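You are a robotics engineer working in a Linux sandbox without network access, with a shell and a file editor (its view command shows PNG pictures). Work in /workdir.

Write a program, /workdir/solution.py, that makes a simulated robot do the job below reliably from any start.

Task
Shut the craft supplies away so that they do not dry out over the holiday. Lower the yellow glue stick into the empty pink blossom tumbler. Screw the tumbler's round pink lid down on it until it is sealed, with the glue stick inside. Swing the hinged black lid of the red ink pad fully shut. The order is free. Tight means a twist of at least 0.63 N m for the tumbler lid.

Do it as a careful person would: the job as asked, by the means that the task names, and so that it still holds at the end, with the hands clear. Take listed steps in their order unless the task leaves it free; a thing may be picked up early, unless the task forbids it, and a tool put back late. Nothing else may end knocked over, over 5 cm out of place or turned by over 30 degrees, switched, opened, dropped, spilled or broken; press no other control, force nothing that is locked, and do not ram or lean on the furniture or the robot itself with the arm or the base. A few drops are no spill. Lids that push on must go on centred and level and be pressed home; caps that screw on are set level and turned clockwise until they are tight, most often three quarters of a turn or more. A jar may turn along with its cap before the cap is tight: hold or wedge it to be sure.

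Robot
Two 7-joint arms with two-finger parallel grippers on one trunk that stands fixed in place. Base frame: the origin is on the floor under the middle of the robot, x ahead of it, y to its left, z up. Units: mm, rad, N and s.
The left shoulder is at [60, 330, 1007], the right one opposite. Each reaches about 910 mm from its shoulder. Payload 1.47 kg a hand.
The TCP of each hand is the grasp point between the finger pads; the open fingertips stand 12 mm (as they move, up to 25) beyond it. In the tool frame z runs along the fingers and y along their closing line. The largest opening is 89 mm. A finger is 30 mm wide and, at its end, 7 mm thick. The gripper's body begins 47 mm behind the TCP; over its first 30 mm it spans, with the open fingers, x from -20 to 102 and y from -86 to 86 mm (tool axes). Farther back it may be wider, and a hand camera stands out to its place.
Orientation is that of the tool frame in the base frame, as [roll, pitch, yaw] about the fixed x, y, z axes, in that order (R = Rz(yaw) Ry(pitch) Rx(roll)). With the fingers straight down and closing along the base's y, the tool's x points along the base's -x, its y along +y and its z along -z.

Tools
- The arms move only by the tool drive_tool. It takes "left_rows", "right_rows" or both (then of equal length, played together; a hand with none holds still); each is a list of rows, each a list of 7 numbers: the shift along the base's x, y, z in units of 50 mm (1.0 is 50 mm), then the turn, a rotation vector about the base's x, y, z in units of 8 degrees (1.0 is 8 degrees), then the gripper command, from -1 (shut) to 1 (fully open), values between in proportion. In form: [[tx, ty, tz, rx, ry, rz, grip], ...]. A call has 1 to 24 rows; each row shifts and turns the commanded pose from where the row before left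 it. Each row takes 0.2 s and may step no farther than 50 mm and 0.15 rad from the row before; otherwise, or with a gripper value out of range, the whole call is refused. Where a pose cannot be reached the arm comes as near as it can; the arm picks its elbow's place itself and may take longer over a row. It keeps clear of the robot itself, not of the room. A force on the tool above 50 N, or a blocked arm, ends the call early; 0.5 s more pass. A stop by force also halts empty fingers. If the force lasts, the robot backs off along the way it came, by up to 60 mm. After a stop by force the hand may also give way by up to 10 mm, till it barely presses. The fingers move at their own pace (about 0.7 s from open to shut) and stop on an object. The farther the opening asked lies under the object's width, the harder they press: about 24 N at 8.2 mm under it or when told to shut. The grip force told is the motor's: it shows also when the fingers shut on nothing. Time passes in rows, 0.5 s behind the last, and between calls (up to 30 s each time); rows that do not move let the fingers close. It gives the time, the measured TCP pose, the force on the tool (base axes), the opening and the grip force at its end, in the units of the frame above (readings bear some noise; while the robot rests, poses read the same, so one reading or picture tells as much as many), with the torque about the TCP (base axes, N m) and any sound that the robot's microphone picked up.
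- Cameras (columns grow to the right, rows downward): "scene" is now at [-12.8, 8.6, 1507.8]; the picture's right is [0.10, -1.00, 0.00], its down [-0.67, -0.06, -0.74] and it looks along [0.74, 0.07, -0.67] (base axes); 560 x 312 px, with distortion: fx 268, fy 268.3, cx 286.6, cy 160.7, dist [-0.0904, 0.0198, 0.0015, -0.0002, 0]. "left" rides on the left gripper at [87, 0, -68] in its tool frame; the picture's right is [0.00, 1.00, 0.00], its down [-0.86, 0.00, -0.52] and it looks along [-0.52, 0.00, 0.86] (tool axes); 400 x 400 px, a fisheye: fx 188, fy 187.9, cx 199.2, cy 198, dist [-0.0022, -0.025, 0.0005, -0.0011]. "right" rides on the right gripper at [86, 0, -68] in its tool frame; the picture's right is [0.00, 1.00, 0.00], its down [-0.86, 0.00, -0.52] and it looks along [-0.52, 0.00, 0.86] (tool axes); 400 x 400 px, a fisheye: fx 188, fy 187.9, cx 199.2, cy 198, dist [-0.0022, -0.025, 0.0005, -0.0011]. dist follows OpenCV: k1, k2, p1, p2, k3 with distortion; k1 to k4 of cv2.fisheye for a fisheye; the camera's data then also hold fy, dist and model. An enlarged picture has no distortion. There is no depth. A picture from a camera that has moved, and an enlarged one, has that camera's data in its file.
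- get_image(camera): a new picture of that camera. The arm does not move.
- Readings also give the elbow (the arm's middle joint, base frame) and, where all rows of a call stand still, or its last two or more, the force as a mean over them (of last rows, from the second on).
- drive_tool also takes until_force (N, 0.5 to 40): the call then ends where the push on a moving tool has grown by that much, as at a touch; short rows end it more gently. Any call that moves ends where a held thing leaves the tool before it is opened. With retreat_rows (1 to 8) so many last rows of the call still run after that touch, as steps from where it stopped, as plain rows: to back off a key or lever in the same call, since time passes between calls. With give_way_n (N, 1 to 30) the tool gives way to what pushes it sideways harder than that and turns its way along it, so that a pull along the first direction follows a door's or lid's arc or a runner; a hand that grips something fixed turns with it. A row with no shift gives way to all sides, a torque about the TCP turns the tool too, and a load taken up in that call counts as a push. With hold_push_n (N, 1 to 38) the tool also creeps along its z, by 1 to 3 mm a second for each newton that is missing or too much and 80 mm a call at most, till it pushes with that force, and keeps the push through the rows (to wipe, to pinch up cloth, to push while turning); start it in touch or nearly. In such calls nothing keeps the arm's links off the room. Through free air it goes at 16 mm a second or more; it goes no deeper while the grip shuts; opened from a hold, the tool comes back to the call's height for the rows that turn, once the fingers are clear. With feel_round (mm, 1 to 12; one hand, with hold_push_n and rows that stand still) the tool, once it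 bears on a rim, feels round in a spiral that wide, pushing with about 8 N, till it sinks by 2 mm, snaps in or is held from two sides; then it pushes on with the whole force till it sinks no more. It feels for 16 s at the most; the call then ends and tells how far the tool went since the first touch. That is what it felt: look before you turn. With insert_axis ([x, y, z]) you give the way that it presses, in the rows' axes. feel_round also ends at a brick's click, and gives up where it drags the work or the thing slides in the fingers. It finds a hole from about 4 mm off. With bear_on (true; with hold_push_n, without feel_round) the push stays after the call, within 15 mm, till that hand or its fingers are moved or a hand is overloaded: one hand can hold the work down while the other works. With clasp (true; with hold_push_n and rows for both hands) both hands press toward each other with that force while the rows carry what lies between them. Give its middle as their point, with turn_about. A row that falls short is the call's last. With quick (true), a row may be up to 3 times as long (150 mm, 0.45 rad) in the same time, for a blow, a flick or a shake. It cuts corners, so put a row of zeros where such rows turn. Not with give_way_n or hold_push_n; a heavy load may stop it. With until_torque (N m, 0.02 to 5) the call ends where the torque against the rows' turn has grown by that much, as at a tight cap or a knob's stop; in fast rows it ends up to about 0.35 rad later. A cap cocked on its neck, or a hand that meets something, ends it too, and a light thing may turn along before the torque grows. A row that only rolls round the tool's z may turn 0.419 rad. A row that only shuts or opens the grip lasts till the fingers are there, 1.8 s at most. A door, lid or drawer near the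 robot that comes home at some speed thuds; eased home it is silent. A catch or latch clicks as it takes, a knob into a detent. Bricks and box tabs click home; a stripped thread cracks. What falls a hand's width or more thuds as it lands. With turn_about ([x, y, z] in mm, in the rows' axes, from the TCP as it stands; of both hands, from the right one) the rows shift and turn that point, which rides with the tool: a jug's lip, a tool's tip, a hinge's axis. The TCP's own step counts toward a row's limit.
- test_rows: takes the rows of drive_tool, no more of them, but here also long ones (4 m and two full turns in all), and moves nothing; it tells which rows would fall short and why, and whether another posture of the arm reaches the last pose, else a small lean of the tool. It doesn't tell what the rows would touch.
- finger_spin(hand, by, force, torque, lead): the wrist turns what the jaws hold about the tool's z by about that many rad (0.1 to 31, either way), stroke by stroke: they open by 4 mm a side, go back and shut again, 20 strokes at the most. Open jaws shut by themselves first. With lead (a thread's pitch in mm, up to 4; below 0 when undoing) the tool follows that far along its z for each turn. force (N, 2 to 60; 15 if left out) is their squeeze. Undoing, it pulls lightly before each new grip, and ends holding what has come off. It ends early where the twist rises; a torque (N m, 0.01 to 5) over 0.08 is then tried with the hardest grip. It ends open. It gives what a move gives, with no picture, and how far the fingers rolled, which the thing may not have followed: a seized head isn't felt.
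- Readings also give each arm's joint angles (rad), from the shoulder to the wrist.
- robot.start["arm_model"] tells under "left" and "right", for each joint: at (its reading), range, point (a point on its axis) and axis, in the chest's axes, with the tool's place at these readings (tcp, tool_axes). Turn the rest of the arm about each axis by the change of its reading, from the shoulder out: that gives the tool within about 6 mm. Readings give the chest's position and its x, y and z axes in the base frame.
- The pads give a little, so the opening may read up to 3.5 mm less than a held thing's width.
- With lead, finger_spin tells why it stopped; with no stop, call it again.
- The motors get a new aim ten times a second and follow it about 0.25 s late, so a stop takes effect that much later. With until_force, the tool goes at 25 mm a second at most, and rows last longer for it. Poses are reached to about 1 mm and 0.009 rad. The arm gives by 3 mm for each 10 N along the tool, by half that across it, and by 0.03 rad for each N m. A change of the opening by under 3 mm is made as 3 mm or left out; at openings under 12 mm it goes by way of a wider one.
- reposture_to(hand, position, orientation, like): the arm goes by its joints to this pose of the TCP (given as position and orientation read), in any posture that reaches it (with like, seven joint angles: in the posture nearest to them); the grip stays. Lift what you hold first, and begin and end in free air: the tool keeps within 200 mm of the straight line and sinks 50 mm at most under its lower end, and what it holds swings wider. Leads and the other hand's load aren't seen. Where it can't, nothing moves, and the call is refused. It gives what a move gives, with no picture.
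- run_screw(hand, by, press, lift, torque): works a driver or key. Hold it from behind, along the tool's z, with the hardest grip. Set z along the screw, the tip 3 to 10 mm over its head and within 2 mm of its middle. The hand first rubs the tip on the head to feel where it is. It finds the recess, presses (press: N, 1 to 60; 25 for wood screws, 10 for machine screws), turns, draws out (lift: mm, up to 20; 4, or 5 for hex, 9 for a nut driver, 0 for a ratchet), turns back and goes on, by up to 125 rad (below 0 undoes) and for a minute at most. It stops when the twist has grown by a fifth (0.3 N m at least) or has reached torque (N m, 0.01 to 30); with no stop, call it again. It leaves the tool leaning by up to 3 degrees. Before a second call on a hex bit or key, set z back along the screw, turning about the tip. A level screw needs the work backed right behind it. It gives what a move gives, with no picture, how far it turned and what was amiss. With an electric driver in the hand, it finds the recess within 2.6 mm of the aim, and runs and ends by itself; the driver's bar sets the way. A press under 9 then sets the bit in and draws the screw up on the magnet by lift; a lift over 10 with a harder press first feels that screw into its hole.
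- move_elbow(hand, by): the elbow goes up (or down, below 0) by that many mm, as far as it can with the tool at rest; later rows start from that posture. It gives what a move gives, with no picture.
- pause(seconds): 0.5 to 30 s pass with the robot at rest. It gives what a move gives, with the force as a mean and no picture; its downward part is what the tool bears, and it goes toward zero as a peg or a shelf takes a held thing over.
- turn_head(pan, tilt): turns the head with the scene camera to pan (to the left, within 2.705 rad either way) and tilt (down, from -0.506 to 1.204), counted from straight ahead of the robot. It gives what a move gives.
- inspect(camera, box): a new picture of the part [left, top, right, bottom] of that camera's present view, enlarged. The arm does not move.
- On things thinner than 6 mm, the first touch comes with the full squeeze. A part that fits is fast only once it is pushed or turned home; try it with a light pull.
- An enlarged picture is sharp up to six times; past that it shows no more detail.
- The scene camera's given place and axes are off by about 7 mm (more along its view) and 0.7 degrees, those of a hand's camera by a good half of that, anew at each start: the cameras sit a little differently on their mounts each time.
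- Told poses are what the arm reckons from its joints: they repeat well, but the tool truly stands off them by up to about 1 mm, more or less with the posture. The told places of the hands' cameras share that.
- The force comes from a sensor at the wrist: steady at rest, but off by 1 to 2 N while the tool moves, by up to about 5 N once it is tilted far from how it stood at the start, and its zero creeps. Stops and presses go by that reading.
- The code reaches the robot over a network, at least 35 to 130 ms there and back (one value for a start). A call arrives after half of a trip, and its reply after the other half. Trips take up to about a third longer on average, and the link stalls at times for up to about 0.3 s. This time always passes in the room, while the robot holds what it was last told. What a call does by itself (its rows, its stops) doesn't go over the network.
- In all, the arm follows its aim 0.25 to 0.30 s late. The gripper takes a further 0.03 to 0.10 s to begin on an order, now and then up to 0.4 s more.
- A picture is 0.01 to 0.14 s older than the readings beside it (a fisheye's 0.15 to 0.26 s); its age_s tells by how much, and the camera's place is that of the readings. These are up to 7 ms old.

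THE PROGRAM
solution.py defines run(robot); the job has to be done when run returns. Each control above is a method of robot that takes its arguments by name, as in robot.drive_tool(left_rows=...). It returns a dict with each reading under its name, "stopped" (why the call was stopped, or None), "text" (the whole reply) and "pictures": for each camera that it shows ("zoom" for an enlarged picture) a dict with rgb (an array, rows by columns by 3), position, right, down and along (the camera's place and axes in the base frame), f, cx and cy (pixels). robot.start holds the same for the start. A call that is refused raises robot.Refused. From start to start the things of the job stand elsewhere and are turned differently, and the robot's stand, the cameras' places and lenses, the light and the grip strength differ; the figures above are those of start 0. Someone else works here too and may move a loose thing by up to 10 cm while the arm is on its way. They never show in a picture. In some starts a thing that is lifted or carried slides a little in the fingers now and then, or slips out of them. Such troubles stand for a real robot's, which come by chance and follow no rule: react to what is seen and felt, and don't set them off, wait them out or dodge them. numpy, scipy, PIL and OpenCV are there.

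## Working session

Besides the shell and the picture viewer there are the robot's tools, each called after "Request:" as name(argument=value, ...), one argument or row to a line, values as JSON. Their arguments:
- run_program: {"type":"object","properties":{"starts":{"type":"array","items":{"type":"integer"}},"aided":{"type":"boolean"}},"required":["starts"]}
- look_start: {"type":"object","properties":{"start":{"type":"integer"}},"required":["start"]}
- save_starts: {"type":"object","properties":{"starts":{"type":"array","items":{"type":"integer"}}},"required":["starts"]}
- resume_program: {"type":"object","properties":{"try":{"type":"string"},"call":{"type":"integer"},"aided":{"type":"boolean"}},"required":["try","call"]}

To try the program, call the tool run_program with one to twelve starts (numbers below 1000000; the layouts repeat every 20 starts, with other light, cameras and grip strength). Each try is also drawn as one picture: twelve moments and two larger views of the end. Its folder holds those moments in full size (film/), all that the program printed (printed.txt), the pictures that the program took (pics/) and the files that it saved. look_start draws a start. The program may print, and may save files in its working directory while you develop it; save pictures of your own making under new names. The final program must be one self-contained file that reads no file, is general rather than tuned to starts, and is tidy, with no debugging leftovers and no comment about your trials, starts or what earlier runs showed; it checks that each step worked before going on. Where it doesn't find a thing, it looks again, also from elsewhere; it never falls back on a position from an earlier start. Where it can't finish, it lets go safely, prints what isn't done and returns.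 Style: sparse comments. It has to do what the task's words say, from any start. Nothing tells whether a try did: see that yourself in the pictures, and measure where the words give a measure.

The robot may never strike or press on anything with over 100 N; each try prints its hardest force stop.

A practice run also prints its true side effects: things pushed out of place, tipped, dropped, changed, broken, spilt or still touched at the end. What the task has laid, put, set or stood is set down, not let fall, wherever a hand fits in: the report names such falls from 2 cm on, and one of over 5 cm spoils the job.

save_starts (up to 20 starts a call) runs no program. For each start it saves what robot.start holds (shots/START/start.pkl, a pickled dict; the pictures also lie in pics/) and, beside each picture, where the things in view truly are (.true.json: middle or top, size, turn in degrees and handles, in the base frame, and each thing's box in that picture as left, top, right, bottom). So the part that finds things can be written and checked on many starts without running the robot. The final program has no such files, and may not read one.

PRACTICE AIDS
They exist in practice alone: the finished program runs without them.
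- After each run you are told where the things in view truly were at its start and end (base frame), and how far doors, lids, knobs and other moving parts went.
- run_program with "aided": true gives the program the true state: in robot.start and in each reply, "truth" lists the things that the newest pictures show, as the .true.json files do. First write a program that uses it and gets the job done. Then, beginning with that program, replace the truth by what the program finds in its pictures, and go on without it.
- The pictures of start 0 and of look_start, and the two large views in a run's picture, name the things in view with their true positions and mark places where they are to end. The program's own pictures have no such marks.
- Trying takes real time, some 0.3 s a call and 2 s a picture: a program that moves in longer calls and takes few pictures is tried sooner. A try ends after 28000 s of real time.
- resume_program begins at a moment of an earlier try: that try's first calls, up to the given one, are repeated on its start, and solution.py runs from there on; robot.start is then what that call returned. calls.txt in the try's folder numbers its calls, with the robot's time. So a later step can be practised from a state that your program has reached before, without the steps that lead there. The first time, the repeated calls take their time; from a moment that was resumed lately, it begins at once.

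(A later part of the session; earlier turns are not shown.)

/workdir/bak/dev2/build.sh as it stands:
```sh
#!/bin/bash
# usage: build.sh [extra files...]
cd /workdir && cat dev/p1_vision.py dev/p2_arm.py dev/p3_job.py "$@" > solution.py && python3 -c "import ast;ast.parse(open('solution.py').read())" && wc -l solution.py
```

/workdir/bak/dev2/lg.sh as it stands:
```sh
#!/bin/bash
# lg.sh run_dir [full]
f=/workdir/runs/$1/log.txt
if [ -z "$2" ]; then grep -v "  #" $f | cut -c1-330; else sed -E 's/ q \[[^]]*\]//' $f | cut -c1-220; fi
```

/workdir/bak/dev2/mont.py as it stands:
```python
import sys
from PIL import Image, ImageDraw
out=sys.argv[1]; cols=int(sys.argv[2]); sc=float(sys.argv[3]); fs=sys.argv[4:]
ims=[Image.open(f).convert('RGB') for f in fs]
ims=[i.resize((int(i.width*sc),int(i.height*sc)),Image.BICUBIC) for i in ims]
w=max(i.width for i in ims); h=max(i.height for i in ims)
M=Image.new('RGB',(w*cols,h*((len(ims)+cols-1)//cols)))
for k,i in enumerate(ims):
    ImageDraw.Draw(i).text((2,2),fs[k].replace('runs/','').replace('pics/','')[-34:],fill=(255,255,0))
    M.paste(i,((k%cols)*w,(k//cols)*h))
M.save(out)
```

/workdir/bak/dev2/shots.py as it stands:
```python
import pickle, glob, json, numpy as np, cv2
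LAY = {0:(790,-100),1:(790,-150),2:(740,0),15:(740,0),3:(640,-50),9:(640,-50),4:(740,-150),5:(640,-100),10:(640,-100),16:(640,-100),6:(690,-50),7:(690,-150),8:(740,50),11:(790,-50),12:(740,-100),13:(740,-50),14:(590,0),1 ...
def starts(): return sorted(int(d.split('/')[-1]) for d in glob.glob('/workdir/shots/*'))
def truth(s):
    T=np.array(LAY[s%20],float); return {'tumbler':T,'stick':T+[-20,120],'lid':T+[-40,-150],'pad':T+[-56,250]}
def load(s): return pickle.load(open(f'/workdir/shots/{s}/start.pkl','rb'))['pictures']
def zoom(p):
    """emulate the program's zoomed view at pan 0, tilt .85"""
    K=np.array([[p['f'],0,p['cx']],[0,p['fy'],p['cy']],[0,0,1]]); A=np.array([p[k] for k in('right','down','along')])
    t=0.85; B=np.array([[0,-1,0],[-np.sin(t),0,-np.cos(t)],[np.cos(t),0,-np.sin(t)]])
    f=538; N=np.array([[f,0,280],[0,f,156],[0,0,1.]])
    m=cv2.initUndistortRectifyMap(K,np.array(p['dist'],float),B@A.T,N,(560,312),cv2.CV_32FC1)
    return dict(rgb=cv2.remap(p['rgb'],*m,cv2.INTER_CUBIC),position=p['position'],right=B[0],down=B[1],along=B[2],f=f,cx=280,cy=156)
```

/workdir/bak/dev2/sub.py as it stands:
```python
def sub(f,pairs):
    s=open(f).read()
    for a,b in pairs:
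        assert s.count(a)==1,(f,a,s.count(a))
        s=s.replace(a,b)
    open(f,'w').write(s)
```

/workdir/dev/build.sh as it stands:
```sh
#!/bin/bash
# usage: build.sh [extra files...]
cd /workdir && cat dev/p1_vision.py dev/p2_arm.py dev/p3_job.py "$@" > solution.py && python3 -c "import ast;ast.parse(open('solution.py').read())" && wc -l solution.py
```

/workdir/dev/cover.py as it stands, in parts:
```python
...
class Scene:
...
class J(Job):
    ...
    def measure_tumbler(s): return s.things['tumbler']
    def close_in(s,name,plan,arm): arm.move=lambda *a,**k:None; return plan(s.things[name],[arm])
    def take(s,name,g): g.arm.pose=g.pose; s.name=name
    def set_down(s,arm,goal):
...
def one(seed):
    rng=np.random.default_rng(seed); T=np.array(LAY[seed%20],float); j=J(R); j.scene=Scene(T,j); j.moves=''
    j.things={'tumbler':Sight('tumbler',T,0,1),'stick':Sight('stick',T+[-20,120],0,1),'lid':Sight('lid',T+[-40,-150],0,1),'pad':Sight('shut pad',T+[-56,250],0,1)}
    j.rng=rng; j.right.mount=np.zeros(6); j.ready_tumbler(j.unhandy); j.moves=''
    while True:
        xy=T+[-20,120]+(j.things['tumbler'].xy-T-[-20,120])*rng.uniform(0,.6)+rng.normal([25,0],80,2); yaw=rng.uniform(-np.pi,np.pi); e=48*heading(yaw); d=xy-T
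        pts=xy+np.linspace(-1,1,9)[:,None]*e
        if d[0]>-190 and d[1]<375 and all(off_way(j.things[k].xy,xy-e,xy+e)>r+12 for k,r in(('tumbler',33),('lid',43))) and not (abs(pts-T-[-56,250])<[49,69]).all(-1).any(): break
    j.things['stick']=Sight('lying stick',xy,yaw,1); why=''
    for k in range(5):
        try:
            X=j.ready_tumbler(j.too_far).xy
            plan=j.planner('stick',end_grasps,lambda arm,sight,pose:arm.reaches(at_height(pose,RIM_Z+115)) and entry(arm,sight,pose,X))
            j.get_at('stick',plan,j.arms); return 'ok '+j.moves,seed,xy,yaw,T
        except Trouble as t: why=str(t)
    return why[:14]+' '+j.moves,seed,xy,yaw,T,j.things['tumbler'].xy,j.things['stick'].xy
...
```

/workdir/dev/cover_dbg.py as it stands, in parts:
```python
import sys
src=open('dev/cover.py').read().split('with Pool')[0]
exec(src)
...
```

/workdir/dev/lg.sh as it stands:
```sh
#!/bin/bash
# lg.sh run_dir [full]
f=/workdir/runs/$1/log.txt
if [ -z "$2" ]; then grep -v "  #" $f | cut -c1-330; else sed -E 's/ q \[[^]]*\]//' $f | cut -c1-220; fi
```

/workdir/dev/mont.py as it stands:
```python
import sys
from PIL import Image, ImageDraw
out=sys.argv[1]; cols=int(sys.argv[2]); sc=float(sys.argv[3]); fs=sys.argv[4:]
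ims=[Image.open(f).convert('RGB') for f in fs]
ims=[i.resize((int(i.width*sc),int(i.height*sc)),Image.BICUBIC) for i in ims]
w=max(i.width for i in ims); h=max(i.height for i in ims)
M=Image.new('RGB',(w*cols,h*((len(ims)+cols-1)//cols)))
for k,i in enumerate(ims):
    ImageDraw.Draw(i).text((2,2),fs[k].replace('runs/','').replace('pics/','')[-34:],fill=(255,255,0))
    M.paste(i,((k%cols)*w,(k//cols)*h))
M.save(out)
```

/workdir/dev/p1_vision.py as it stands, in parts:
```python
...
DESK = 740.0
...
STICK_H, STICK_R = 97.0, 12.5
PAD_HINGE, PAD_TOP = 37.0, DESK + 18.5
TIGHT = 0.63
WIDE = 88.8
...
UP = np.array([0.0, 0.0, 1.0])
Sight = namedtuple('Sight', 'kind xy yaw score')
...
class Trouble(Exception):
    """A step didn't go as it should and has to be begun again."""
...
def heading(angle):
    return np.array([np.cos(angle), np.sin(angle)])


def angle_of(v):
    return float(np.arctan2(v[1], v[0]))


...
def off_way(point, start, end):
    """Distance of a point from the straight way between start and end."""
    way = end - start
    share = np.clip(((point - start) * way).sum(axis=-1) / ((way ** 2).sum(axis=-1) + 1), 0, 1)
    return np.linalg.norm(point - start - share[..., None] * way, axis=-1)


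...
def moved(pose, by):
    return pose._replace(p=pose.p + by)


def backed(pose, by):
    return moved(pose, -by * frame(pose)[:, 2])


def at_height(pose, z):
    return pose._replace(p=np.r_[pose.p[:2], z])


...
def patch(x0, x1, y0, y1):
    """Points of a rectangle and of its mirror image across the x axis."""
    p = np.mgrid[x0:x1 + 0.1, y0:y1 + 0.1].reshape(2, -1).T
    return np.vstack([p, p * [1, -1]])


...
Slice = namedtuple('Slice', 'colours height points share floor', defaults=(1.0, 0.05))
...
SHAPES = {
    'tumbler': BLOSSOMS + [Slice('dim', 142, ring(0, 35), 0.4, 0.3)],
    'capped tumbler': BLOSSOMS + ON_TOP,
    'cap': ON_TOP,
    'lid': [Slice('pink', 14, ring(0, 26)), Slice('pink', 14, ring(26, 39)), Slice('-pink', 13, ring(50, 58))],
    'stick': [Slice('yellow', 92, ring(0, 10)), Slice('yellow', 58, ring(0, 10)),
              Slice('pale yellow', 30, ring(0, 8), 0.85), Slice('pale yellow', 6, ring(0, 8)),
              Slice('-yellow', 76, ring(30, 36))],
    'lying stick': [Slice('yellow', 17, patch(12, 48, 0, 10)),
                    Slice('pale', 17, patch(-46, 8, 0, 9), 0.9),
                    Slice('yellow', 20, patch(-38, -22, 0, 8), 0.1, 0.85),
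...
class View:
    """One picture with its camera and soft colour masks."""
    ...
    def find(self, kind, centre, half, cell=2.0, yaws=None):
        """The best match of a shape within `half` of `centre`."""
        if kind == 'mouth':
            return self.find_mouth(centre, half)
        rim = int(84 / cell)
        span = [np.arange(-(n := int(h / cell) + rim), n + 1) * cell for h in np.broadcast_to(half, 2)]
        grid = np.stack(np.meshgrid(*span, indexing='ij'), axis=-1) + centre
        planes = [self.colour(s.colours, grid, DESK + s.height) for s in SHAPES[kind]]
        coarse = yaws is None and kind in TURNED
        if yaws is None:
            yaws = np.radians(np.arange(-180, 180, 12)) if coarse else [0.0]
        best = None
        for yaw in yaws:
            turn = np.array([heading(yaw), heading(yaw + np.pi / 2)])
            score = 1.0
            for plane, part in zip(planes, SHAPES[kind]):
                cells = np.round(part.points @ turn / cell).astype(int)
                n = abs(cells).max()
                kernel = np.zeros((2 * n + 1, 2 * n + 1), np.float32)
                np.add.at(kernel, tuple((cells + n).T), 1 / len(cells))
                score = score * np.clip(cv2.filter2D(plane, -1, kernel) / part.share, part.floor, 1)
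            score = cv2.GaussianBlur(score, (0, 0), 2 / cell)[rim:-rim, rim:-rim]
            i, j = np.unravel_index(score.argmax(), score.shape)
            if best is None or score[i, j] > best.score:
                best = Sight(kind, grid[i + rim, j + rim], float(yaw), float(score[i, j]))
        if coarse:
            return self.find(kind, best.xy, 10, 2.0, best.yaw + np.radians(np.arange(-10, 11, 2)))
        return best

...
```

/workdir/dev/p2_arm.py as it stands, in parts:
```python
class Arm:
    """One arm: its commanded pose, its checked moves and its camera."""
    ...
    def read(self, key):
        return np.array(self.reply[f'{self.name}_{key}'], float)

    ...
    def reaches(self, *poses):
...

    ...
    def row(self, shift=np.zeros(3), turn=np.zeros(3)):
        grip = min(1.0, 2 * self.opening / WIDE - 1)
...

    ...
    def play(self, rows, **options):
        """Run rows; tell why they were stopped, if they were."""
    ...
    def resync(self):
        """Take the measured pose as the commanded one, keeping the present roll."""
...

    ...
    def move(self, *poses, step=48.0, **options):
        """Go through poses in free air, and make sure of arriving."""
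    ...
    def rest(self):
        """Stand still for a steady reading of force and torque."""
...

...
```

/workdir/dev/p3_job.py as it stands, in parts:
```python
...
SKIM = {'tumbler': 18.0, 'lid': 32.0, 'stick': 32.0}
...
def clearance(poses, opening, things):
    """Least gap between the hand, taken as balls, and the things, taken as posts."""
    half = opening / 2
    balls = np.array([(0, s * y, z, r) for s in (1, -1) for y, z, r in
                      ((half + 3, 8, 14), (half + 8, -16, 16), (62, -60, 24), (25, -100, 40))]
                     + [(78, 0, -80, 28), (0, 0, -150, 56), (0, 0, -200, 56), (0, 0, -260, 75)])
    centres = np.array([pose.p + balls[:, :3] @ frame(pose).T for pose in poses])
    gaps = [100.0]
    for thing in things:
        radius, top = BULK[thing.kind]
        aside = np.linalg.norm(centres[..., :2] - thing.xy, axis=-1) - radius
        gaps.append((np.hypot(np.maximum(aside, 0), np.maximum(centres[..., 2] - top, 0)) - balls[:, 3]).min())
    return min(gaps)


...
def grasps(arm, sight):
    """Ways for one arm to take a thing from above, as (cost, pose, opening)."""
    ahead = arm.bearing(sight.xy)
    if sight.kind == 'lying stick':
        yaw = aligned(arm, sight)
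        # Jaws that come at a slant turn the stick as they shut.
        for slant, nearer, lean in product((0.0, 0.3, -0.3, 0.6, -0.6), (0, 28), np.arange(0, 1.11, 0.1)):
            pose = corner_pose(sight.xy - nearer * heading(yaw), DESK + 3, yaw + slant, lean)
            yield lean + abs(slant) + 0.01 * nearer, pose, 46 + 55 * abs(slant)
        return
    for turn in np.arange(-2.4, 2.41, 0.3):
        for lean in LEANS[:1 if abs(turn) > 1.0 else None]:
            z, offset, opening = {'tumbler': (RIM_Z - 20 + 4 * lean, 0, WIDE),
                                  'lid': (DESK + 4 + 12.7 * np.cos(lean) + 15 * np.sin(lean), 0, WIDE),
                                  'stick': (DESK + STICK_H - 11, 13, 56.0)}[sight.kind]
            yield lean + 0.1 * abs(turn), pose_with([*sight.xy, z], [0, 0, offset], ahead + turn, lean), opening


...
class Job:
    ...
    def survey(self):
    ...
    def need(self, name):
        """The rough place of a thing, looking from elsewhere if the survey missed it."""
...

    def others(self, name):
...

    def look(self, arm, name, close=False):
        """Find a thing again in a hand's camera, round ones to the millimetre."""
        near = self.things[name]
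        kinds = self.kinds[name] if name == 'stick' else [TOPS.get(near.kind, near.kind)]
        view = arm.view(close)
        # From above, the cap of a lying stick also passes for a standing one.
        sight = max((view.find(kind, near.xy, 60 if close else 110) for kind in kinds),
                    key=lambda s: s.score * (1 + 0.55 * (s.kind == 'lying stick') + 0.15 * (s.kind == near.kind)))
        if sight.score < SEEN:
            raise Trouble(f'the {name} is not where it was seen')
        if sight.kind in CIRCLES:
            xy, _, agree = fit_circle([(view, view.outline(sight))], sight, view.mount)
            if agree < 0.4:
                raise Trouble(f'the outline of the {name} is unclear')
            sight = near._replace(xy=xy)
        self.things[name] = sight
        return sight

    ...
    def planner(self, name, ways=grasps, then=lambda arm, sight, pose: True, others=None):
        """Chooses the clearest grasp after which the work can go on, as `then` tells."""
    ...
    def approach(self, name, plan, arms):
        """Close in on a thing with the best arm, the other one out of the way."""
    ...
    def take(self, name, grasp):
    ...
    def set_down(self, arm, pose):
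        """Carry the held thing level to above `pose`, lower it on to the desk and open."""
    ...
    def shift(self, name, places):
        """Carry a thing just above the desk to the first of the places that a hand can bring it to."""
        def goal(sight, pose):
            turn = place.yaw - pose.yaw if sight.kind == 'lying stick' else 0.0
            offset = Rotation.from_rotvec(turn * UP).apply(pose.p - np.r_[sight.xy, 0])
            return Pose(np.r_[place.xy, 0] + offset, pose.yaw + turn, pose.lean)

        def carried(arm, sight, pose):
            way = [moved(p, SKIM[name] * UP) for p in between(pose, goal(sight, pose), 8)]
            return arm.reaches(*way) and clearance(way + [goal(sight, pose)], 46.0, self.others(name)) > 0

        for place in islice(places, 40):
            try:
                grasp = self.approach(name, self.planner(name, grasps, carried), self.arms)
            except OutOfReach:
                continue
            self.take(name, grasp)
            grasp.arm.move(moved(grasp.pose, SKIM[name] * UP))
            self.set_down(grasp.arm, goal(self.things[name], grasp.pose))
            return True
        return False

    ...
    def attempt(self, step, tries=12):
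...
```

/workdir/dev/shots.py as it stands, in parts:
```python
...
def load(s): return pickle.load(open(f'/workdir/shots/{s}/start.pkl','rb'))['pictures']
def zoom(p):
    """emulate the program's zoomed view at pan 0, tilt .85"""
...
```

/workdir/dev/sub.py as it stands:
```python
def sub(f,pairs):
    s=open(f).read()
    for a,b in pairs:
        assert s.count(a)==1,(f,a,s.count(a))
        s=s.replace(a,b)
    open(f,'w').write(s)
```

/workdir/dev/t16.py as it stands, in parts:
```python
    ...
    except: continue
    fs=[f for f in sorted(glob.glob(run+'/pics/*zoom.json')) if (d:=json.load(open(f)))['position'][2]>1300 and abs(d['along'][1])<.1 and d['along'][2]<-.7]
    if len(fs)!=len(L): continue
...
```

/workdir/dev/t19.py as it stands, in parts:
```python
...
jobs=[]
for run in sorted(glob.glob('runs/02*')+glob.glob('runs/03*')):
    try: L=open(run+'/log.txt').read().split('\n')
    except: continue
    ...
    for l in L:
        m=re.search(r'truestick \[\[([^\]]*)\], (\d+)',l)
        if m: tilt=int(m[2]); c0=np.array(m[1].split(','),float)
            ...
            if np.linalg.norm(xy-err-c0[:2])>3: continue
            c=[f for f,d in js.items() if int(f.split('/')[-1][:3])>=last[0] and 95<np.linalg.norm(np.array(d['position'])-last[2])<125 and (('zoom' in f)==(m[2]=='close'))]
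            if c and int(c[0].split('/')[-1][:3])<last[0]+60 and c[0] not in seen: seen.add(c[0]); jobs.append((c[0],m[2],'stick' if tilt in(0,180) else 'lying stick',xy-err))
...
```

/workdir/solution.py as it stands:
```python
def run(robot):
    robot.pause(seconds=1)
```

```bash
cd /workdir && dev/lg.sh 032_start12 full | awk '$1>=38 && $1<=93' | grep -v fit | cut -c1-200; echo; dev/lg.sh 030_start15 full | awk '$1>=67 && $1<=85' | grep -v fit | cut -c1-200
```

```text
  41.4   #19 r driv 11  [726.0, -106.9, 950.7] [3.14, -0.15, 0.32] F [-0.2, 0.1, 0.0] Tz -0.02 w 88.7 0.1 
  42.3   #20 r driv 1  [727.4, -107.6, 950.2] [-3.14, -0.15, 0.33] F [0.0, 0.4, -0.2] Tz -0.01 w 88.7 0.1 
  42.3 look right high tumbler [ 742.4 -102.2] s=0.91 err=[ 2.4 -2.2]
  44.8   #22 r driv 4 {'until_force': 10.0} [733.4, -105.6, 926.9] [-3.14, -0.15, 0.33] F [-0.2, 0.2, -0.3] Tz -0.01 w 88.7 0.2 
  46.4   #23 r driv 5  [733.9, -105.2, 926.9] [-2.99, -0.01, -1.18] F [0.0, 0.0, -0.1] Tz 0.0 w 88.7 0.1 
  49.0   #25 r driv 9  [734.0, -105.6, 927.4] [2.99, -0.01, 1.83] F [0.2, 0.4, 0.0] Tz -0.01 w 88.7 0.0 
  49.9   #26 r driv 1  [732.5, -105.1, 925.7] [2.99, -0.01, 1.83] F [-0.1, 0.4, 0.0] Tz -0.01 w 88.7 0.0 
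  51.7   #28 r driv 5  [733.2, -105.4, 926.5] [-3.14, -0.15, 0.32] F [0.0, 0.2, -0.2] Tz 0.0 w 88.7 0.0 
  51.7 PRINT stow_stick: the views of the tumbler disagree
  53.3   #30 r driv 4  [724.0, -108.0, 952.4] [3.14, -0.16, 0.32] F [0.0, 0.5, 0.8] Tz -0.03 w 88.7 0.0 
  56.2   #31 r driv 7  [619.7, -399.2, 1075.9] [3.14, 0.0, -0.0] F [-0.1, 0.4, -0.1] Tz 0.01 w 88.7 0.1 
  57.3 survey tumbler [692. -52.] s=0.89 err=[-5. -3.] | stick [728.  16.] s=0.83 err=[ 8. -4.] | lid [ 700. -256.] s=0.86 err=[ 0. -6.] | shut pad [688. 148.] s=0.98 yaw=0 err=[ 3. -1.] skew [0. 0.] 
  61.6   #34 r driv 11  [688.4, -54.7, 946.9] [3.14, -0.05, 0.41] F [0.0, 0.1, -0.1] Tz 0.0 w 88.7 0.1 
  62.6   #35 r driv 1  [688.5, -53.4, 949.6] [-3.14, -0.04, 0.41] F [0.2, 0.2, 0.1] Tz 0.0 w 88.7 0.1 
  62.6 look right high tumbler [699.3 -50.4] s=0.89 err=[ 2.3 -1.4]
  65.0   #37 r driv 4 {'until_force': 10.0} [692.8, -52.3, 926.8] [-3.14, -0.1, 0.41] F [-0.1, 0.7, -0.2] Tz -0.01 w 88.7 0.0 
  66.6   #38 r driv 5  [692.6, -52.2, 926.8] [-3.04, -0.0, -1.09] F [0.0, 0.4, -0.5] Tz 0.01 w 88.7 0.1 
  67.5   #39 r driv 1  [693.3, -53.4, 927.5] [-3.04, -0.01, -1.09] F [-0.2, 0.3, -0.2] Tz 0.0 w 88.7 0.0 
  70.2   #41 r driv 9  [694.0, -54.1, 927.5] [3.04, -0.0, 1.92] F [-0.1, 0.4, -0.3] Tz -0.01 w 88.7 0.1 
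  71.9   #42 r driv 1  [693.1, -51.7, 926.6] [3.05, -0.01, 1.91] F [-0.2, 0.4, -0.3] Tz 0.0 w 88.7 0.1 
  73.7   #44 r driv 5  [692.4, -51.7, 926.9] [3.14, -0.11, 0.41] F [0.1, 0.3, -0.4] Tz 0.0 w 88.7 0.2 
  74.6   #45 r driv 1  [693.8, -53.0, 927.8] [-3.14, -0.1, 0.42] F [-0.2, 0.4, -0.4] Tz -0.01 w 88.7 0.1 
  74.6 mount right [ 2.2 -2.7 -7.  -0.   0.3 -0. ]
  74.6 look right close tumbler [697.1 -49.3] s=0.89 err=[ 0.1 -0.3]
  74.6 grasp tumbler right [697.1 -49.3 862.4] yaw 0.41 lean 0.10 open 89
  75.9   #48 r driv 2  [692.6, -50.6, 906.7] [-3.14, -0.1, 0.42] F [-0.1, 0.4, -0.1] Tz 0.0 w 88.7 0.2 
  77.0   #49 r driv 2  [692.8, -50.7, 906.9] [-3.14, -0.1, 0.42] F [0.1, 0.3, -0.2] Tz -0.01 w 88.7 0.2 
  81.1   #50 r driv 15 {'until_force': 5.0} [697.5, -49.6, 863.0] [-3.14, -0.1, 0.42] F [0.0, 0.3, -0.2] Tz 0.0 w 88.7 0.1 
  82.6   #51 r driv 1  [697.4, -48.8, 863.5] [-3.14, -0.1, 0.42] F [0.1, 0.5, -0.1] Tz 0.0 w 77.2 28.3 
  83.7   #52 r driv 2  [697.3, -49.1, 881.0] [-3.14, -0.1, 0.42] F [0.3, 0.1, -0.3] Tz -0.02 w 77.5 18.3 
  85.2   #53 r driv 4  [660.4, -75.1, 881.4] [-3.14, -0.1, 0.41] F [0.5, 0.7, 0.0] Tz -0.02 w 77.5 28.1 
  86.0   #54 r driv 1  [660.1, -75.1, 881.4] [-3.14, -0.1, 0.42] F [1.0, 0.4, 1.1] Tz -0.02 w 77.5 28.3 
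  87.4   #55 r driv 14 {'until_force': 3.0} [660.3, -75.0, 881.4] [-3.14, -0.1, 0.42] F [0.7, 0.2, 0.6] Tz -0.01 w 77.5 27.8 stopped in row 4 (
  88.4   #56 r driv 1  [659.9, -74.9, 881.7] [-3.14, -0.1, 0.42] F [-0.1, 0.2, -0.4] Tz 0.0 w 88.7 0.1 
  88.4 place right [660.  -75.  862.4]
  89.9   #57 r driv 4  [653.5, -76.9, 950.2] [-3.14, -0.1, 0.42] F [0.0, 0.3, -0.2] Tz 0.0 w 88.7 0.1 
  92.2   #58 r driv 8  [620.0, -400.5, 1079.1] [-3.14, 0.0, 0.0] F [0.1, 0.5, -0.4] Tz 0.02 w 88.7 0.0 

  67.1   #41 l driv 1  [746.4, 64.9, 925.8] [3.14, -0.3, -0.37] F [-0.4, 0.4, -0.3] Tz -0.01 w 88.8 0.1 
  67.1 mount left [ 0.4 -0.3 -0.1 -0.2  0.4 -1.7]
  67.1 look left close tumbler [763.6  53.7] s=0.92 err=[ 0.6 -0.3]
  67.1 grasp tumbler left [763.6  53.7 863.2] yaw -0.37 lean 0.30 open 89
  68.4   #44 l driv 2  [751.2, 59.3, 905.7] [3.14, -0.3, -0.36] F [0.0, 0.3, 0.0] Tz -0.01 w 88.8 0.1 
  69.4   #45 l driv 2  [751.2, 59.3, 905.8] [3.14, -0.3, -0.36] F [-0.5, 0.1, -0.2] Tz 0.0 w 88.8 0.0 
  73.3   #46 l driv 15 {'until_force': 5.0} [763.9, 55.1, 864.3] [3.14, -0.3, -0.36] F [-0.5, 0.2, 0.1] Tz 0.0 w 88.8 0.1 
  74.8   #47 l driv 1  [763.7, 54.6, 864.5] [3.14, -0.3, -0.37] F [-0.9, -0.2, 1.9] Tz 0.01 w 77.3 27.4 
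  75.7   #48 l driv 2  [763.5, 54.2, 882.2] [3.14, -0.3, -0.37] F [-0.6, 0.2, -1.7] Tz 0.0 w 77.3 27.6 
  76.5   #49 l driv 1  [763.6, 54.0, 880.3] [-3.14, -0.3, -0.38] F [-0.3, 0.1, -1.8] Tz 0.0 w 77.3 28.0 
  78.9   #50 l driv 9  [645.0, -30.2, 880.6] [-3.14, -0.3, -0.38] F [-0.5, 0.0, -2.0] Tz 0.0 w 77.3 27.9 
  81.7   #51 l driv 14 {'until_force': 3.0} [645.7, -30.0, 864.4] [-3.14, -0.3, -0.38] F [-0.6, 0.3, -1.7] Tz -0.01 w 77.3 27.6 stopped in row 11 
  82.6   #52 l driv 1  [645.8, -30.0, 864.5] [-3.14, -0.3, -0.38] F [-0.2, 0.2, 0.0] Tz -0.01 w 88.4 0.0 
  82.6 place left [645.  -30.  863.2]
  84.0   #53 l driv 4  [626.5, -22.8, 949.3] [-3.14, -0.3, -0.38] F [-0.3, 0.4, 0.0] Tz -0.01 w 88.4 0.0 
```

```bash
cd /workdir && cat > dev/m4.py <<'EOF'

def MAIN(robot):
    job = Job(robot)
    job.survey(); job.need('tumbler')
    for k in range(3):
        grasp = job.approach('tumbler', job.planner('tumbler'), [job.arms[k % 2]] if k else job.arms); arm = grasp.arm
        arm.move(backed(grasp.pose, 45))
        a = [arm.rest()[0].round(1).tolist() for _ in range(3)]
        job.take('tumbler', grasp)
        b = arm.rest()[0].round(1).tolist()
        arm.move(moved(grasp.pose, 18 * UP))
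        c = [arm.rest()[0].round(1).tolist() for _ in range(3)]
        arm.move(moved(arm.pose, [-30., 0, 0]))
        d = [arm.rest()[0].round(1).tolist() for _ in range(2)]
        print(arm.name, 'free', a, 'gripped', b, 'lifted', c, 'moved', d)
        job.set_down(arm, grasp.pose); job.survey()
EOF
dev/build.sh dev/trace.py dev/m4.py
```

```text
1114 solution.py
```

Request:
resume_program(
  try="032_start12",
  call=59,
)

```text
start 12: the program crashed; ended at 94 s after 1 calls; force stops 0; side effects: tumbler was pushed out of place; picture: runs/036_start12/film.png
truly, at the start (base frame, mm): glue stick middle [720.0, 20.0, 788.0], turned -90.0 degrees; tumbler top [740.0, -100.0, 744.0], turned -90.0 degrees; blossom tumbler middle [740.0, -100.0, 811.0], turned -90.0 degrees; ink pad lid middle [734.0, 150.0, 784.0], turned to 100.6 degrees (shut 0.0, open 180.0)
truly, at the end (base frame, mm): glue stick middle [720.0, 20.0, 788.0], turned -90.0 degrees; tumbler top [664.0, -75.0, 744.0], turned -93.0 degrees; blossom tumbler middle [664.0, -75.0, 811.0], turned -93.0 degrees; ink pad lid middle [684.0, 149.0, 755.0], turned to -0.0 degrees (shut 0.0, open 180.0); tumbler lid middle [700.0, -250.0, 751.0], turned -90.0 degrees; ink pad middle [685.0, 149.0, 747.0], turned -90.0 degrees; brown gel pen tip middle [871.0, -346.0, 746.0], slid to -0.0 (shut 0.0, open 4.0); pale pink highlighter cap middle [894.0, -329.0, 745.0], turned -82.0 degrees; rose highlighter cap middle [891.0, -314.0, 746.0], turned -83.0 degrees; coral felt pen cap middle [895.0, -295.0, 746.0], turned -87.0 degrees
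truly, parts that move: ink pad lid turns from 0 (shut) to 180 (open) degrees: 100.6 at the start, -0 to 100.6 on the way, -0 at the end; left desk drawer slides from 0 (shut) to 330 (open) mm: 0 at the start, 0 to 0 on the way, 0 at the end; brown gel pen tip slides from 0 (shut) to 4 (open) mm: -0 at the start, -0 to -0 on the way, -0 at the end
Traceback (most recent call last):
  File "solution.py", line 1095, in run
    globals().get('MAIN', _run)(tap)
    ~~~~~~~~~~~~~~~~~~~~~~~~~~~^^^^^
  File "solution.py", line 1102, in MAIN
    job.survey(); job.need('tumbler')
    ~~~~~~~~~~^^
  File "solution.py", line 1079, in g
    r = f(self, *a, **k); after(self, r, *a, **k); return r
  File "solution.py", line 592, in survey
    self.scene = self.scene_view()
                 ~~~~~~~~~~~~~~~^^
  File "solution.py", line 563, in scene_view
    pic = self.robot.start['pictures']['scene']
          ~~~~~~~~~~~~~~~~~~~~~~~~~~~~^^^^^^^^^
KeyError: 'scene'
```

```bash
cd /workdir && sed -i "s/^    job = Job(robot)$/    robot.start['pictures']['scene'] = robot.get_image(camera='scene')['pictures']['scene']\n    job = Job(robot)/" dev/m4.py && dev/build.sh dev/trace.py dev/m4.py
```

```text
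1115 solution.py
```

Request:
resume_program(
  try="032_start12",
  call=59,
)

```text
start 12: the program ran to its end; ended at 228 s after 104 calls; force stops 0; side effects: none; picture: runs/037_start12/film.png
truly, at the start (base frame, mm): glue stick middle [720.0, 20.0, 788.0], turned -90.0 degrees; tumbler top [740.0, -100.0, 744.0], turned -90.0 degrees; blossom tumbler middle [740.0, -100.0, 811.0], turned -90.0 degrees; ink pad lid middle [734.0, 150.0, 784.0], turned to 100.6 degrees (shut 0.0, open 180.0)
truly, at the end (base frame, mm): glue stick middle [720.0, 20.0, 788.0], turned -90.0 degrees; tumbler top [662.0, -76.0, 744.0], turned -93.0 degrees; blossom tumbler middle [662.0, -76.0, 811.0], turned -93.0 degrees; ink pad lid middle [684.0, 149.0, 755.0], turned to -0.0 degrees (shut 0.0, open 180.0); tumbler lid middle [700.0, -250.0, 751.0], turned -90.0 degrees; brown gel pen tip middle [871.0, -346.0, 746.0], slid to -0.0 (shut 0.0, open 4.0); ink pad middle [685.0, 149.0, 747.0], turned -90.0 degrees; pale pink highlighter cap middle [894.0, -329.0, 745.0], turned -82.0 degrees; rose highlighter cap middle [891.0, -314.0, 746.0], turned -83.0 degrees; coral felt pen cap middle [895.0, -295.0, 746.0], turned -87.0 degrees
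truly, parts that move: ink pad lid turns from 0 (shut) to 180 (open) degrees: 100.6 at the start, -0 to 100.6 on the way, -0 at the end; brown gel pen tip slides from 0 (shut) to 4 (open) mm: -0 at the start, -0 to -0 on the way, -0 at the end; left desk drawer slides from 0 (shut) to 330 (open) mm: 0 at the start, 0 to 0 on the way, 0 at the end
right free [[0.0, 0.2, -0.4], [0.0, 0.2, -0.3], [0.0, 0.1, -0.3]] gripped [-0.2, 0.9, -0.1] lifted [[0.0, 0.2, -2.3], [0.2, 0.3, -2.2], [0.0, 0.4, -2.3]] moved [[0.1, 0.4, -2.4], [0.1, 0.3, -2.3]]
left free [[0.1, -0.4, -0.2], [0.1, -0.4, -0.2], [0.1, -0.3, -0.2]] gripped [-0.1, -0.5, 0.1] lifted [[0.4, -0.3, -2.0], [0.3, -0.3, -2.0], [0.3, -0.3, -2.1]] moved [[0.2, -0.2, -2.1], [0.2, -0.3, -2.1]]
right free [[0.0, 0.2, -0.1], [-0.1, 0.2, 0.0], [0.0, 0.2, 0.0]] gripped [-0.3, 0.7, 0.0] lifted [[0.0, 0.3, -2.2], [0.0, 0.2, -2.3], [0.0, 0.2, -2.3]] moved [[0.0, 0.3, -2.1], [0.0, 0.3, -2.2]]
```

```bash
cd /workdir/runs/032_start9/pics && ls *.png | sed -n 14,34p | tr '\n' ' '; python3 - <<'EOF'
import sys,glob; sys.path.insert(0,'/workdir/dev')
from p1_vision import *; from data import *
for f in sorted(glob.glob('/workdir/runs/032_start9/pics/*.png'))[17:27]:
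    v=View(pic(f)); a=v.find('lying stick',np.array([724.,74]),20); b=v.find('lying stick',np.array([780.,74]),20)
    print(f[-13:],v.place.round(),a.xy,round(a.score,2),b.xy,round(b.score,2))
EOF
```

```text
040_zoom.png 046_left.png 049_zoom.png 059_zoom.png 062_right.png 064_zoom.png 069_left.png 072_left.png 075_zoom.png 079_zoom.png 090_zoom.png 092_right.png 095_zoom.png 100_left.png 104_zoom.png 110_zoom.png 120_zoom.png 124_right.png 127_zoom.png 132_left.png 134_left.png 062_right.png [ 706.   -5. 1018.] [724.  76.] 0.64 [784.  72.] 0.5
/064_zoom.png [ 719.  -12. 1008.] [728.  72.] 0.03 [754.  70.] 0.0
/069_left.png [ 623.   76. 1058.] [726.  76.] 0.59 [786.  78.] 0.47
/072_left.png [ 794.   78. 1033.] [722.  76.] 0.67 [782.  78.] 0.52
/075_zoom.png [790.  78. 916.] [722.  74.] 0.56 [780.  76.] 0.55
/079_zoom.png [812.  77. 926.] [720.  76.] 0.53 [780.  78.] 0.55
/090_zoom.png [ -18.   -0. 1498.] [722.  82.] 0.53 [780.  96.] 0.41
092_right.png [ 706.   -5. 1019.] [724.  78.] 0.64 [782.  76.] 0.48
/095_zoom.png [ 718.  -12. 1007.] [726.  72.] 0.02 [750.  70.] 0.0
/100_left.png [ 778.   87. 1026.] [722.  76.] 0.67 [782.  82.] 0.51
```

```bash
cd /workdir/runs/032_start9/pics && python3 ../../../dev/mont.py /workdir/pics/a.png 3 1 072_left.png 075_zoom.png 079_zoom.png
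```

```text
(no output)
```

View /workdir/pics/a.png

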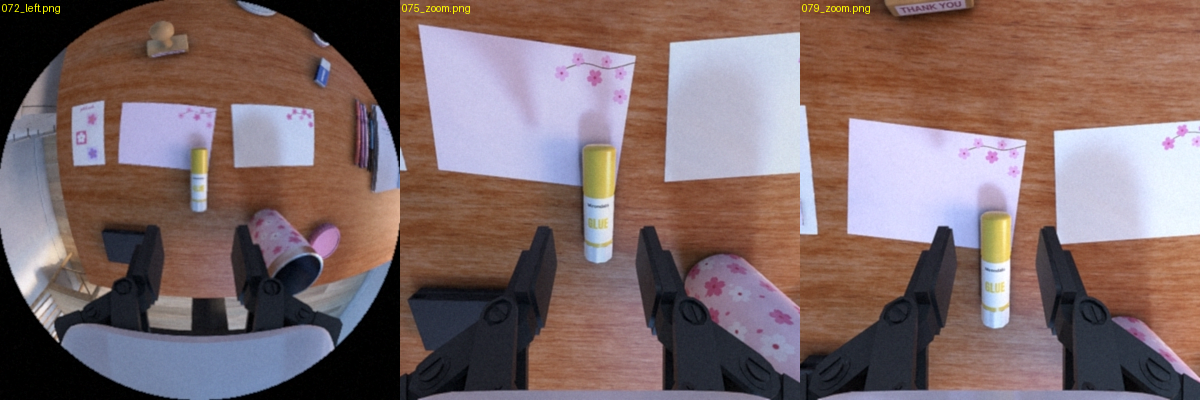

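```bash
cd /workdir && cat > dev/t20.py <<'EOF'
import sys, glob, json, re; sys.path.insert(0,'dev')
import p1_vision
from p1_vision import *; from data import *
from multiprocessing import Pool
src=open('dev/t19.py').read().split('def one')[0]; exec(src)
# scene views: zoom pictures from the head whose survey line has a lying stick
for run in sorted(glob.glob('runs/02*')+glob.glob('runs/03*')):
    try: L=open(run+'/log.txt').read().split('\n')
    except: continue
    js=[f for f in sorted(glob.glob(run+'/pics/*zoom.json')) if json.load(open(f))['position'][2]>1400]
    sv=[l for l in L if ' survey ' in l]
    if len(js)!=len(sv): continue
    seen=set()
    for f,l in zip(js,sv):
        m=re.search(r'truestick \[\[([^\]]*)\], (\d+)',l); e=re.search(r'pad \[[^=]*=[^=]*=[^=]*=\[([^\]]*)\] skew \[([^\]]*)\]',l)
        if m and e and m[1] not in seen and 'None' not in l.split('|')[1]:
            seen.add(m[1]); jobs.append((f,'scene','stick' if int(m[2]) in(0,180) else 'lying stick',np.array(m[1].split(','),float)[:2]+np.array(e[1].split(),float)-np.array(e[2].split(),float)))
base=list(SHAPES['lying stick'])
V={'base':base,
 'py':[base[0],base[1]._replace(colours='pale yellow')]+base[2:],
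 'py+band':[base[0],base[1]._replace(colours='pale yellow'),base[2]._replace(floor=.7)]+base[3:],
 'share':[base[0],base[1]._replace(share=.75)]+base[2:],
 'share+band':[base[0],base[1]._replace(share=.75),base[2]._replace(floor=.7)]+base[3:],
 'share+end':[base[0],base[1]._replace(share=.75),base[2],base[3],Slice('-pale',13,np.vstack([patch(-44,0,17,22),patch(-60,-53,0,15)]),1.0,.65)],
}
def one(j):
    f,how,kind,t=j; v=View(pic('/workdir/'+f[:-5])); o={'stick':v.find('stick',t,60)}
    for k,s in V.items():
        SHAPES['lying stick']=s; a=v.find('lying stick',t,70)
        o[k]=(a,v.find('lying stick',a.xy+58*heading(a.yaw),8,2.0,[a.yaw+np.pi]).score)
    return j,o
with Pool(2) as P: R=P.map(one,jobs)
for k in V:
  for how in ('scene','high','close'):
    r=[(j,o) for j,o in R if j[2]!='stick' and j[1]==how]; q=[o[k][0].score/o['stick'].score for j,o in R if j[2]=='stick' and j[1]==how and o['stick'].score>.5]
    s=np.array([o[k][0].score for j,o in r]); e=np.array([np.linalg.norm(o[k][0].xy-j[3]) for j,o in r]); fl=np.array([o[k][1] for j,o in r])/s
    print(f'{k:11}{how:6}',len(r),'score p5/med %.2f %.2f'%(np.percentile(s,5),np.median(s)),'err med %.1f >20: %d'%(np.median(e),(e>20).sum()),'flip',np.sort(fl)[::-1][:5].round(2).tolist(),'| l/s lying min %.2f standing max %.2f'%(min(o[k][0].score/o['stick'].score for j,o in r if o[k][0].score>.2),max(q)))
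EOF
time python3 dev/t20.py
```

```text
base       scene  70 score p5/med 0.40 0.56 err med 5.7 >20: 2 flip [0.94, 0.86, 0.85, 0.83, 0.8] | l/s lying min 4.61 standing max 0.72
base       high   119 score p5/med 0.59 0.70 err med 4.0 >20: 4 flip [0.85, 0.81, 0.8, 0.8, 0.77] | l/s lying min 0.78 standing max 0.51
base       close  75 score p5/med 0.55 0.77 err med 4.0 >20: 7 flip [1.13, 1.01, 0.99, 0.93, 0.74] | l/s lying min 0.80 standing max 0.51
py         scene  70 score p5/med 0.41 0.59 err med 6.3 >20: 2 flip [0.94, 0.86, 0.84, 0.83, 0.8] | l/s lying min 4.61 standing max 0.97
py         high   119 score p5/med 0.63 0.71 err med 4.0 >20: 4 flip [0.85, 0.76, 0.76, 0.75, 0.75] | l/s lying min 0.78 standing max 0.57
py         close  75 score p5/med 0.63 0.83 err med 2.8 >20: 3 flip [0.93, 0.87, 0.85, 0.76, 0.67] | l/s lying min 0.82 standing max 0.63
py+band    scene  70 score p5/med 0.34 0.49 err med 6.3 >20: 3 flip [0.94, 0.86, 0.84, 0.83, 0.8] | l/s lying min 3.80 standing max 0.96
py+band    high   119 score p5/med 0.52 0.59 err med 4.0 >20: 4 flip [0.85, 0.76, 0.76, 0.75, 0.75] | l/s lying min 0.65 standing max 0.49
py+band    close  75 score p5/med 0.60 0.83 err med 2.8 >20: 3 flip [0.78, 0.72, 0.71, 0.62, 0.55] | l/s lying min 0.67 standing max 0.61
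share      scene  70 score p5/med 0.41 0.59 err med 6.3 >20: 2 flip [0.95, 0.95, 0.95, 0.93, 0.93] | l/s lying min 4.61 standing max 0.82
share      high   119 score p5/med 0.63 0.71 err med 4.0 >20: 4 flip [0.88, 0.79, 0.76, 0.75, 0.75] | l/s lying min 0.79 standing max 0.60
share      close  75 score p5/med 0.64 0.84 err med 2.8 >20: 3 flip [0.93, 0.86, 0.85, 0.77, 0.75] | l/s lying min 0.87 standing max 0.54
share+band scene  70 score p5/med 0.34 0.49 err med 6.3 >20: 2 flip [0.95, 0.95, 0.95, 0.93, 0.93] | l/s lying min 3.80 standing max 0.81
share+band high   119 score p5/med 0.52 0.59 err med 4.0 >20: 4 flip [0.88, 0.79, 0.76, 0.75, 0.75] | l/s lying min 0.65 standing max 0.49
share+band close  75 score p5/med 0.63 0.84 err med 2.8 >20: 3 flip [0.78, 0.71, 0.71, 0.63, 0.62] | l/s lying min 0.72 standing max 0.45
share+end  scene  70 score p5/med 0.38 0.49 err med 5.7 >20: 6 flip [1.0, 0.99, 0.98, 0.98, 0.96] | l/s lying min 3.34 standing max 0.79
share+end  high   119 score p5/med 0.59 0.68 err med 4.0 >20: 4 flip [0.76, 0.72, 0.72, 0.71, 0.71] | l/s lying min 0.69 standing max 0.56
share+end  close  75 score p5/med 0.55 0.80 err med 2.8 >20: 3 flip [0.93, 0.92, 0.86, 0.85, 0.77] | l/s lying min 0.85 standing max 0.50
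real	4m42.767s
user	9m13.412s
sys	0m0.459s
```

```bash
cd /workdir && python3 - <<'EOF'
import sys; sys.path.insert(0,'dev')
from sub import sub
sub('dev/p1_vision.py',[("Slice('pale', 17, patch(-46, 8, 0, 9), 0.9)","Slice('pale', 17, patch(-46, 8, 0, 9), 0.8)"),
 ("PAD_HINGE, PAD_TOP = 37.0, DESK + 18.5","PAD_HINGE, PAD_SIDE, PAD_TOP = 37.0, 57.0, DESK + 18.5")])
sub('dev/p3_job.py',[("60 if close else 110","40 if close else 110"),
("""Least gap between the hand, taken as balls, and the things, taken as posts.""","""Least gap between the hand, taken as balls, and the things, taken as posts or boxes."""),
("""        aside = np.linalg.norm(centres[..., :2] - thing.xy, axis=-1) - radius
        gaps.append((np.hypot(np.maximum(aside, 0), np.maximum(centres[..., 2] - top, 0)) - balls[:, 3]).min())
""","""        off = (centres[..., :2] - thing.xy) @ axes_at(thing.yaw).T
        if thing.kind == 'shut pad':
            off, radius = np.maximum(abs(off) - [PAD_HINGE, PAD_SIDE], 0), 0
        aside = np.maximum(np.linalg.norm(off, axis=-1) - radius, 0)
        gaps.append((np.hypot(aside, np.maximum(centres[..., 2] - top, 0)) - balls[:, 3]).min())
"""),
("""            self.take(name, grasp)
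            grasp.arm.move(moved(grasp.pose, SKIM[name] * UP))
            self.set_down(grasp.arm, goal(self.things[name], grasp.pose))
            return True
""","""            arm = grasp.arm
            empty = arm.rest()[0, 2]
            self.take(name, grasp)
            arm.move(moved(grasp.pose, SKIM[name] * UP))
            if name == 'tumbler' and empty - arm.rest()[0, 2] < 1.0:
                raise Trouble('the hand does not bear the weight of the tumbler')
            self.set_down(arm, goal(self.things[name], grasp.pose))
            return True
"""),
])
sub('dev/p1_vision.py',[("def angle_of(v):","def axes_at(angle):\n    return np.array([heading(angle), heading(angle + np.pi / 2)])\n\n\ndef angle_of(v):"),
("""            turn = np.array([heading(yaw), heading(yaw + np.pi / 2)])
""",""),("part.points @ turn / cell","part.points @ axes_at(yaw) / cell")])
sub('dev/cover.py',[("    def take(s,name,g): g.arm.pose=g.pose; s.name=name","    def take(s,name,g): g.arm.pose=g.pose; s.name=name; g.arm.rest=lambda: np.array([[0,0,-2.]]); s.a=g.arm"),
("arm.move=lambda *a,**k:None; return","arm.move=lambda *a,**k:None; arm.rest=lambda: np.zeros((1,3)); return"),
("    j.things['stick']=Sight('lying stick',xy,yaw,1); why=''","""    if len(sys.argv)>2:
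        x0=xy.copy(); n=heading(yaw+np.pi/2)
        while np.linalg.norm(xy-x0)<200:
            x=xy+2*n; pts=x+np.linspace(-1,1,9)[:,None]*e
            if not(all(off_way(j.things[k].xy,x-e,x+e)>r+12 for k,r in(('tumbler',33),('lid',43))) and not (abs(pts-T-[-56,250])<[49,69]).all(-1).any()): break
            xy=x
        else: return one(seed+2000)
    j.things['stick']=Sight('lying stick',xy,yaw,1); why=''""")])
EOF
time python3 dev/cover.py 300 rest
```

```text
[('ok s', 152), ('ok ', 80), ('ok t', 34), ('ok ts', 30), ('no hand can ge ', 3), ('room had to be ttttt', 1)]
room had to be ttttt 56 [640. 117.] T [ 495. -106.] end [640. 117.] rel [ -0. 217.] 81
no hand can ge  2162 [723. -98.] T [630.   0.] end [723. -98.] rel [-17. -98.] 168
no hand can ge  4278 [585.  89.] T [ 590. -150.] end [585.  89.] rel [ -5. 239.] 89
no hand can ge  281 [802. 118.] T [ 690. -150.] end [802. 118.] rel [ 12. 268.] 67
real	1m40.934s
user	3m8.786s
sys	0m0.068s
```

```bash
cd /workdir && cat > /tmp/c.py <<'EOF'
import sys
exec(open('dev/cover.py').read().split('def one')[0])
T=np.array([740.,-100]); j=J(R); j.scene=Scene(T,j); j.moves=''; j.rng=np.random.default_rng(0); j.right.mount=np.zeros(6)
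for sxy in ([747.,117],[754.,118]):
  j.things={'tumbler':Sight('tumbler',np.array([664.,-75]),0,1),'stick':Sight('lying stick',np.array(sxy),np.radians(74),1),'lid':Sight('lid',T+[-40,-150],0,1),'pad':Sight('shut pad',np.array([688.,149]),0,1)}
  st=j.things['stick']
  for arm in j.arms:
    ok=[(round(clearance([p,backed(p,65)],o,j.others('stick'))),round(c,2),round(p.lean,1),o) for c,p,o in grasps(arm,st) if arm.reaches(p,at_height(backed(p,65),TRAVEL_Z))]
    print(arm.name,len(ok),sorted(ok)[-3:])
EOF
python3 /tmp/c.py
```

```text
right 36 [(-7, np.float64(1.48), np.float64(0.6), 79.0), (-7, np.float64(1.5), np.float64(0.9), 79.0), (-7, np.float64(1.58), np.float64(0.7), 79.0)]
left 31 [(-7, np.float64(1.58), np.float64(0.7), 79.0), (-7, np.float64(1.68), np.float64(0.8), 79.0), (-7, np.float64(1.78), np.float64(0.9), 79.0)]
right 33 [(-7, np.float64(1.5), np.float64(0.9), 79.0), (-7, np.float64(1.58), np.float64(0.7), 79.0), (-6, np.float64(1.2), np.float64(0.6), 79.0)]
left 26 [(-7, np.float64(1.58), np.float64(0.7), 79.0), (-7, np.float64(1.68), np.float64(0.8), 79.0), (-7, np.float64(1.78), np.float64(0.9), 79.0)]
```

```bash
cd /workdir && python3 - <<'EOF'
import sys; sys.path.insert(0,'dev')
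from sub import sub
sub('dev/p3_job.py',[("""    balls = np.array([(0, s * y, z, r) for s in (1, -1) for y, z, r in
                      ((half + 3, 8, 14), (half + 8, -16, 16), (62, -60, 24), (25, -100, 40))]
                     + [(78, 0, -80, 28), (0, 0, -150, 56), (0, 0, -200, 56), (0, 0, -260, 75)])
""","""    side = np.array([(8, half + 3, 13, 9), (-8, half + 3, 13, 9), (0, half + 8, -13, 17),
                     (0, 62, -60, 24), (0, 25, -100, 40)])
    middle = [(78, 0, -80, 28), (0, 0, -150, 56), (0, 0, -200, 56), (0, 0, -260, 75)]
    balls = np.vstack([side, side * [1, -1, 1, 1], middle])
"""),("(0, 28), np.arange(0, 1.11, 0.1)","(0, 34), np.arange(0, 1.11, 0.1)")])
EOF
python3 /tmp/c.py; time python3 dev/cover.py 300 rest
```

```text
right 36 [(-9, np.float64(1.64), np.float64(0.7), 79.0), (-9, np.float64(1.7), np.float64(1.1), 79.0), (-8, np.float64(0.94), np.float64(0.6), 46.0)]
left 31 [(-9, np.float64(1.84), np.float64(0.9), 79.0), (-9, np.float64(1.94), np.float64(1.0), 79.0), (-9, np.float64(2.04), np.float64(1.1), 79.0)]
right 34 [(-9, np.float64(1.64), np.float64(0.7), 79.0), (-9, np.float64(1.7), np.float64(1.1), 79.0), (-8, np.float64(1.2), np.float64(0.6), 79.0)]
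left 26 [(-5, np.float64(1.54), np.float64(0.9), 62.5), (-5, np.float64(1.64), np.float64(1.0), 62.5), (-5, np.float64(1.74), np.float64(1.1), 62.5)]
[('ok s', 156), ('ok ', 82), ('ok t', 31), ('ok ts', 29), ('no hand can ge ', 2)]
no hand can ge  2162 [723. -98.] T [630.   0.] end [723. -98.] rel [-17. -98.] 168
no hand can ge  281 [802. 118.] T [ 690. -150.] end [802. 118.] rel [ 12. 268.] 67
real	1m30.183s
user	2m45.813s
sys	0m0.364s
```

```bash
cd /workdir && cat > dev/m5.py <<'EOF'

def MAIN(robot):
    import sys
    job = Job(robot); rng = np.random.default_rng(int(robot.start['right_position'][2] * 10 + robot.start['left_position'][0] * 7))
    drops = [0]
    move0 = Arm.move
    def move(arm, *poses, **k):
        if sys._getframe(1).f_code.co_name != 'lay_lid' or len(poses) != 2 or drops[0] >= 1: return move0(arm, *poses, **k)
        drops[0] += 1
        rows = arm.rows(arm.pose, poses[0], 48.0) + [arm.row()] + arm.rows(poses[0], poses[1], 48.0) + [arm.row()]
        n = int(rng.integers(0, len(rows) - 2))
        for r in rows[n:]: r[6] = 1.0
        LOG('DROP at row', n, 'of', len(rows))
        arm.opening = WIDE; arm.load = None
        arm.play(rows); arm.resync()
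        raise Trouble('dropped on purpose')
    Arm.move = move
    print(job.attempt(job.seal, 5)); job.survey()
EOF
dev/build.sh dev/trace.py dev/m5.py
```

```text
1127 solution.py
```

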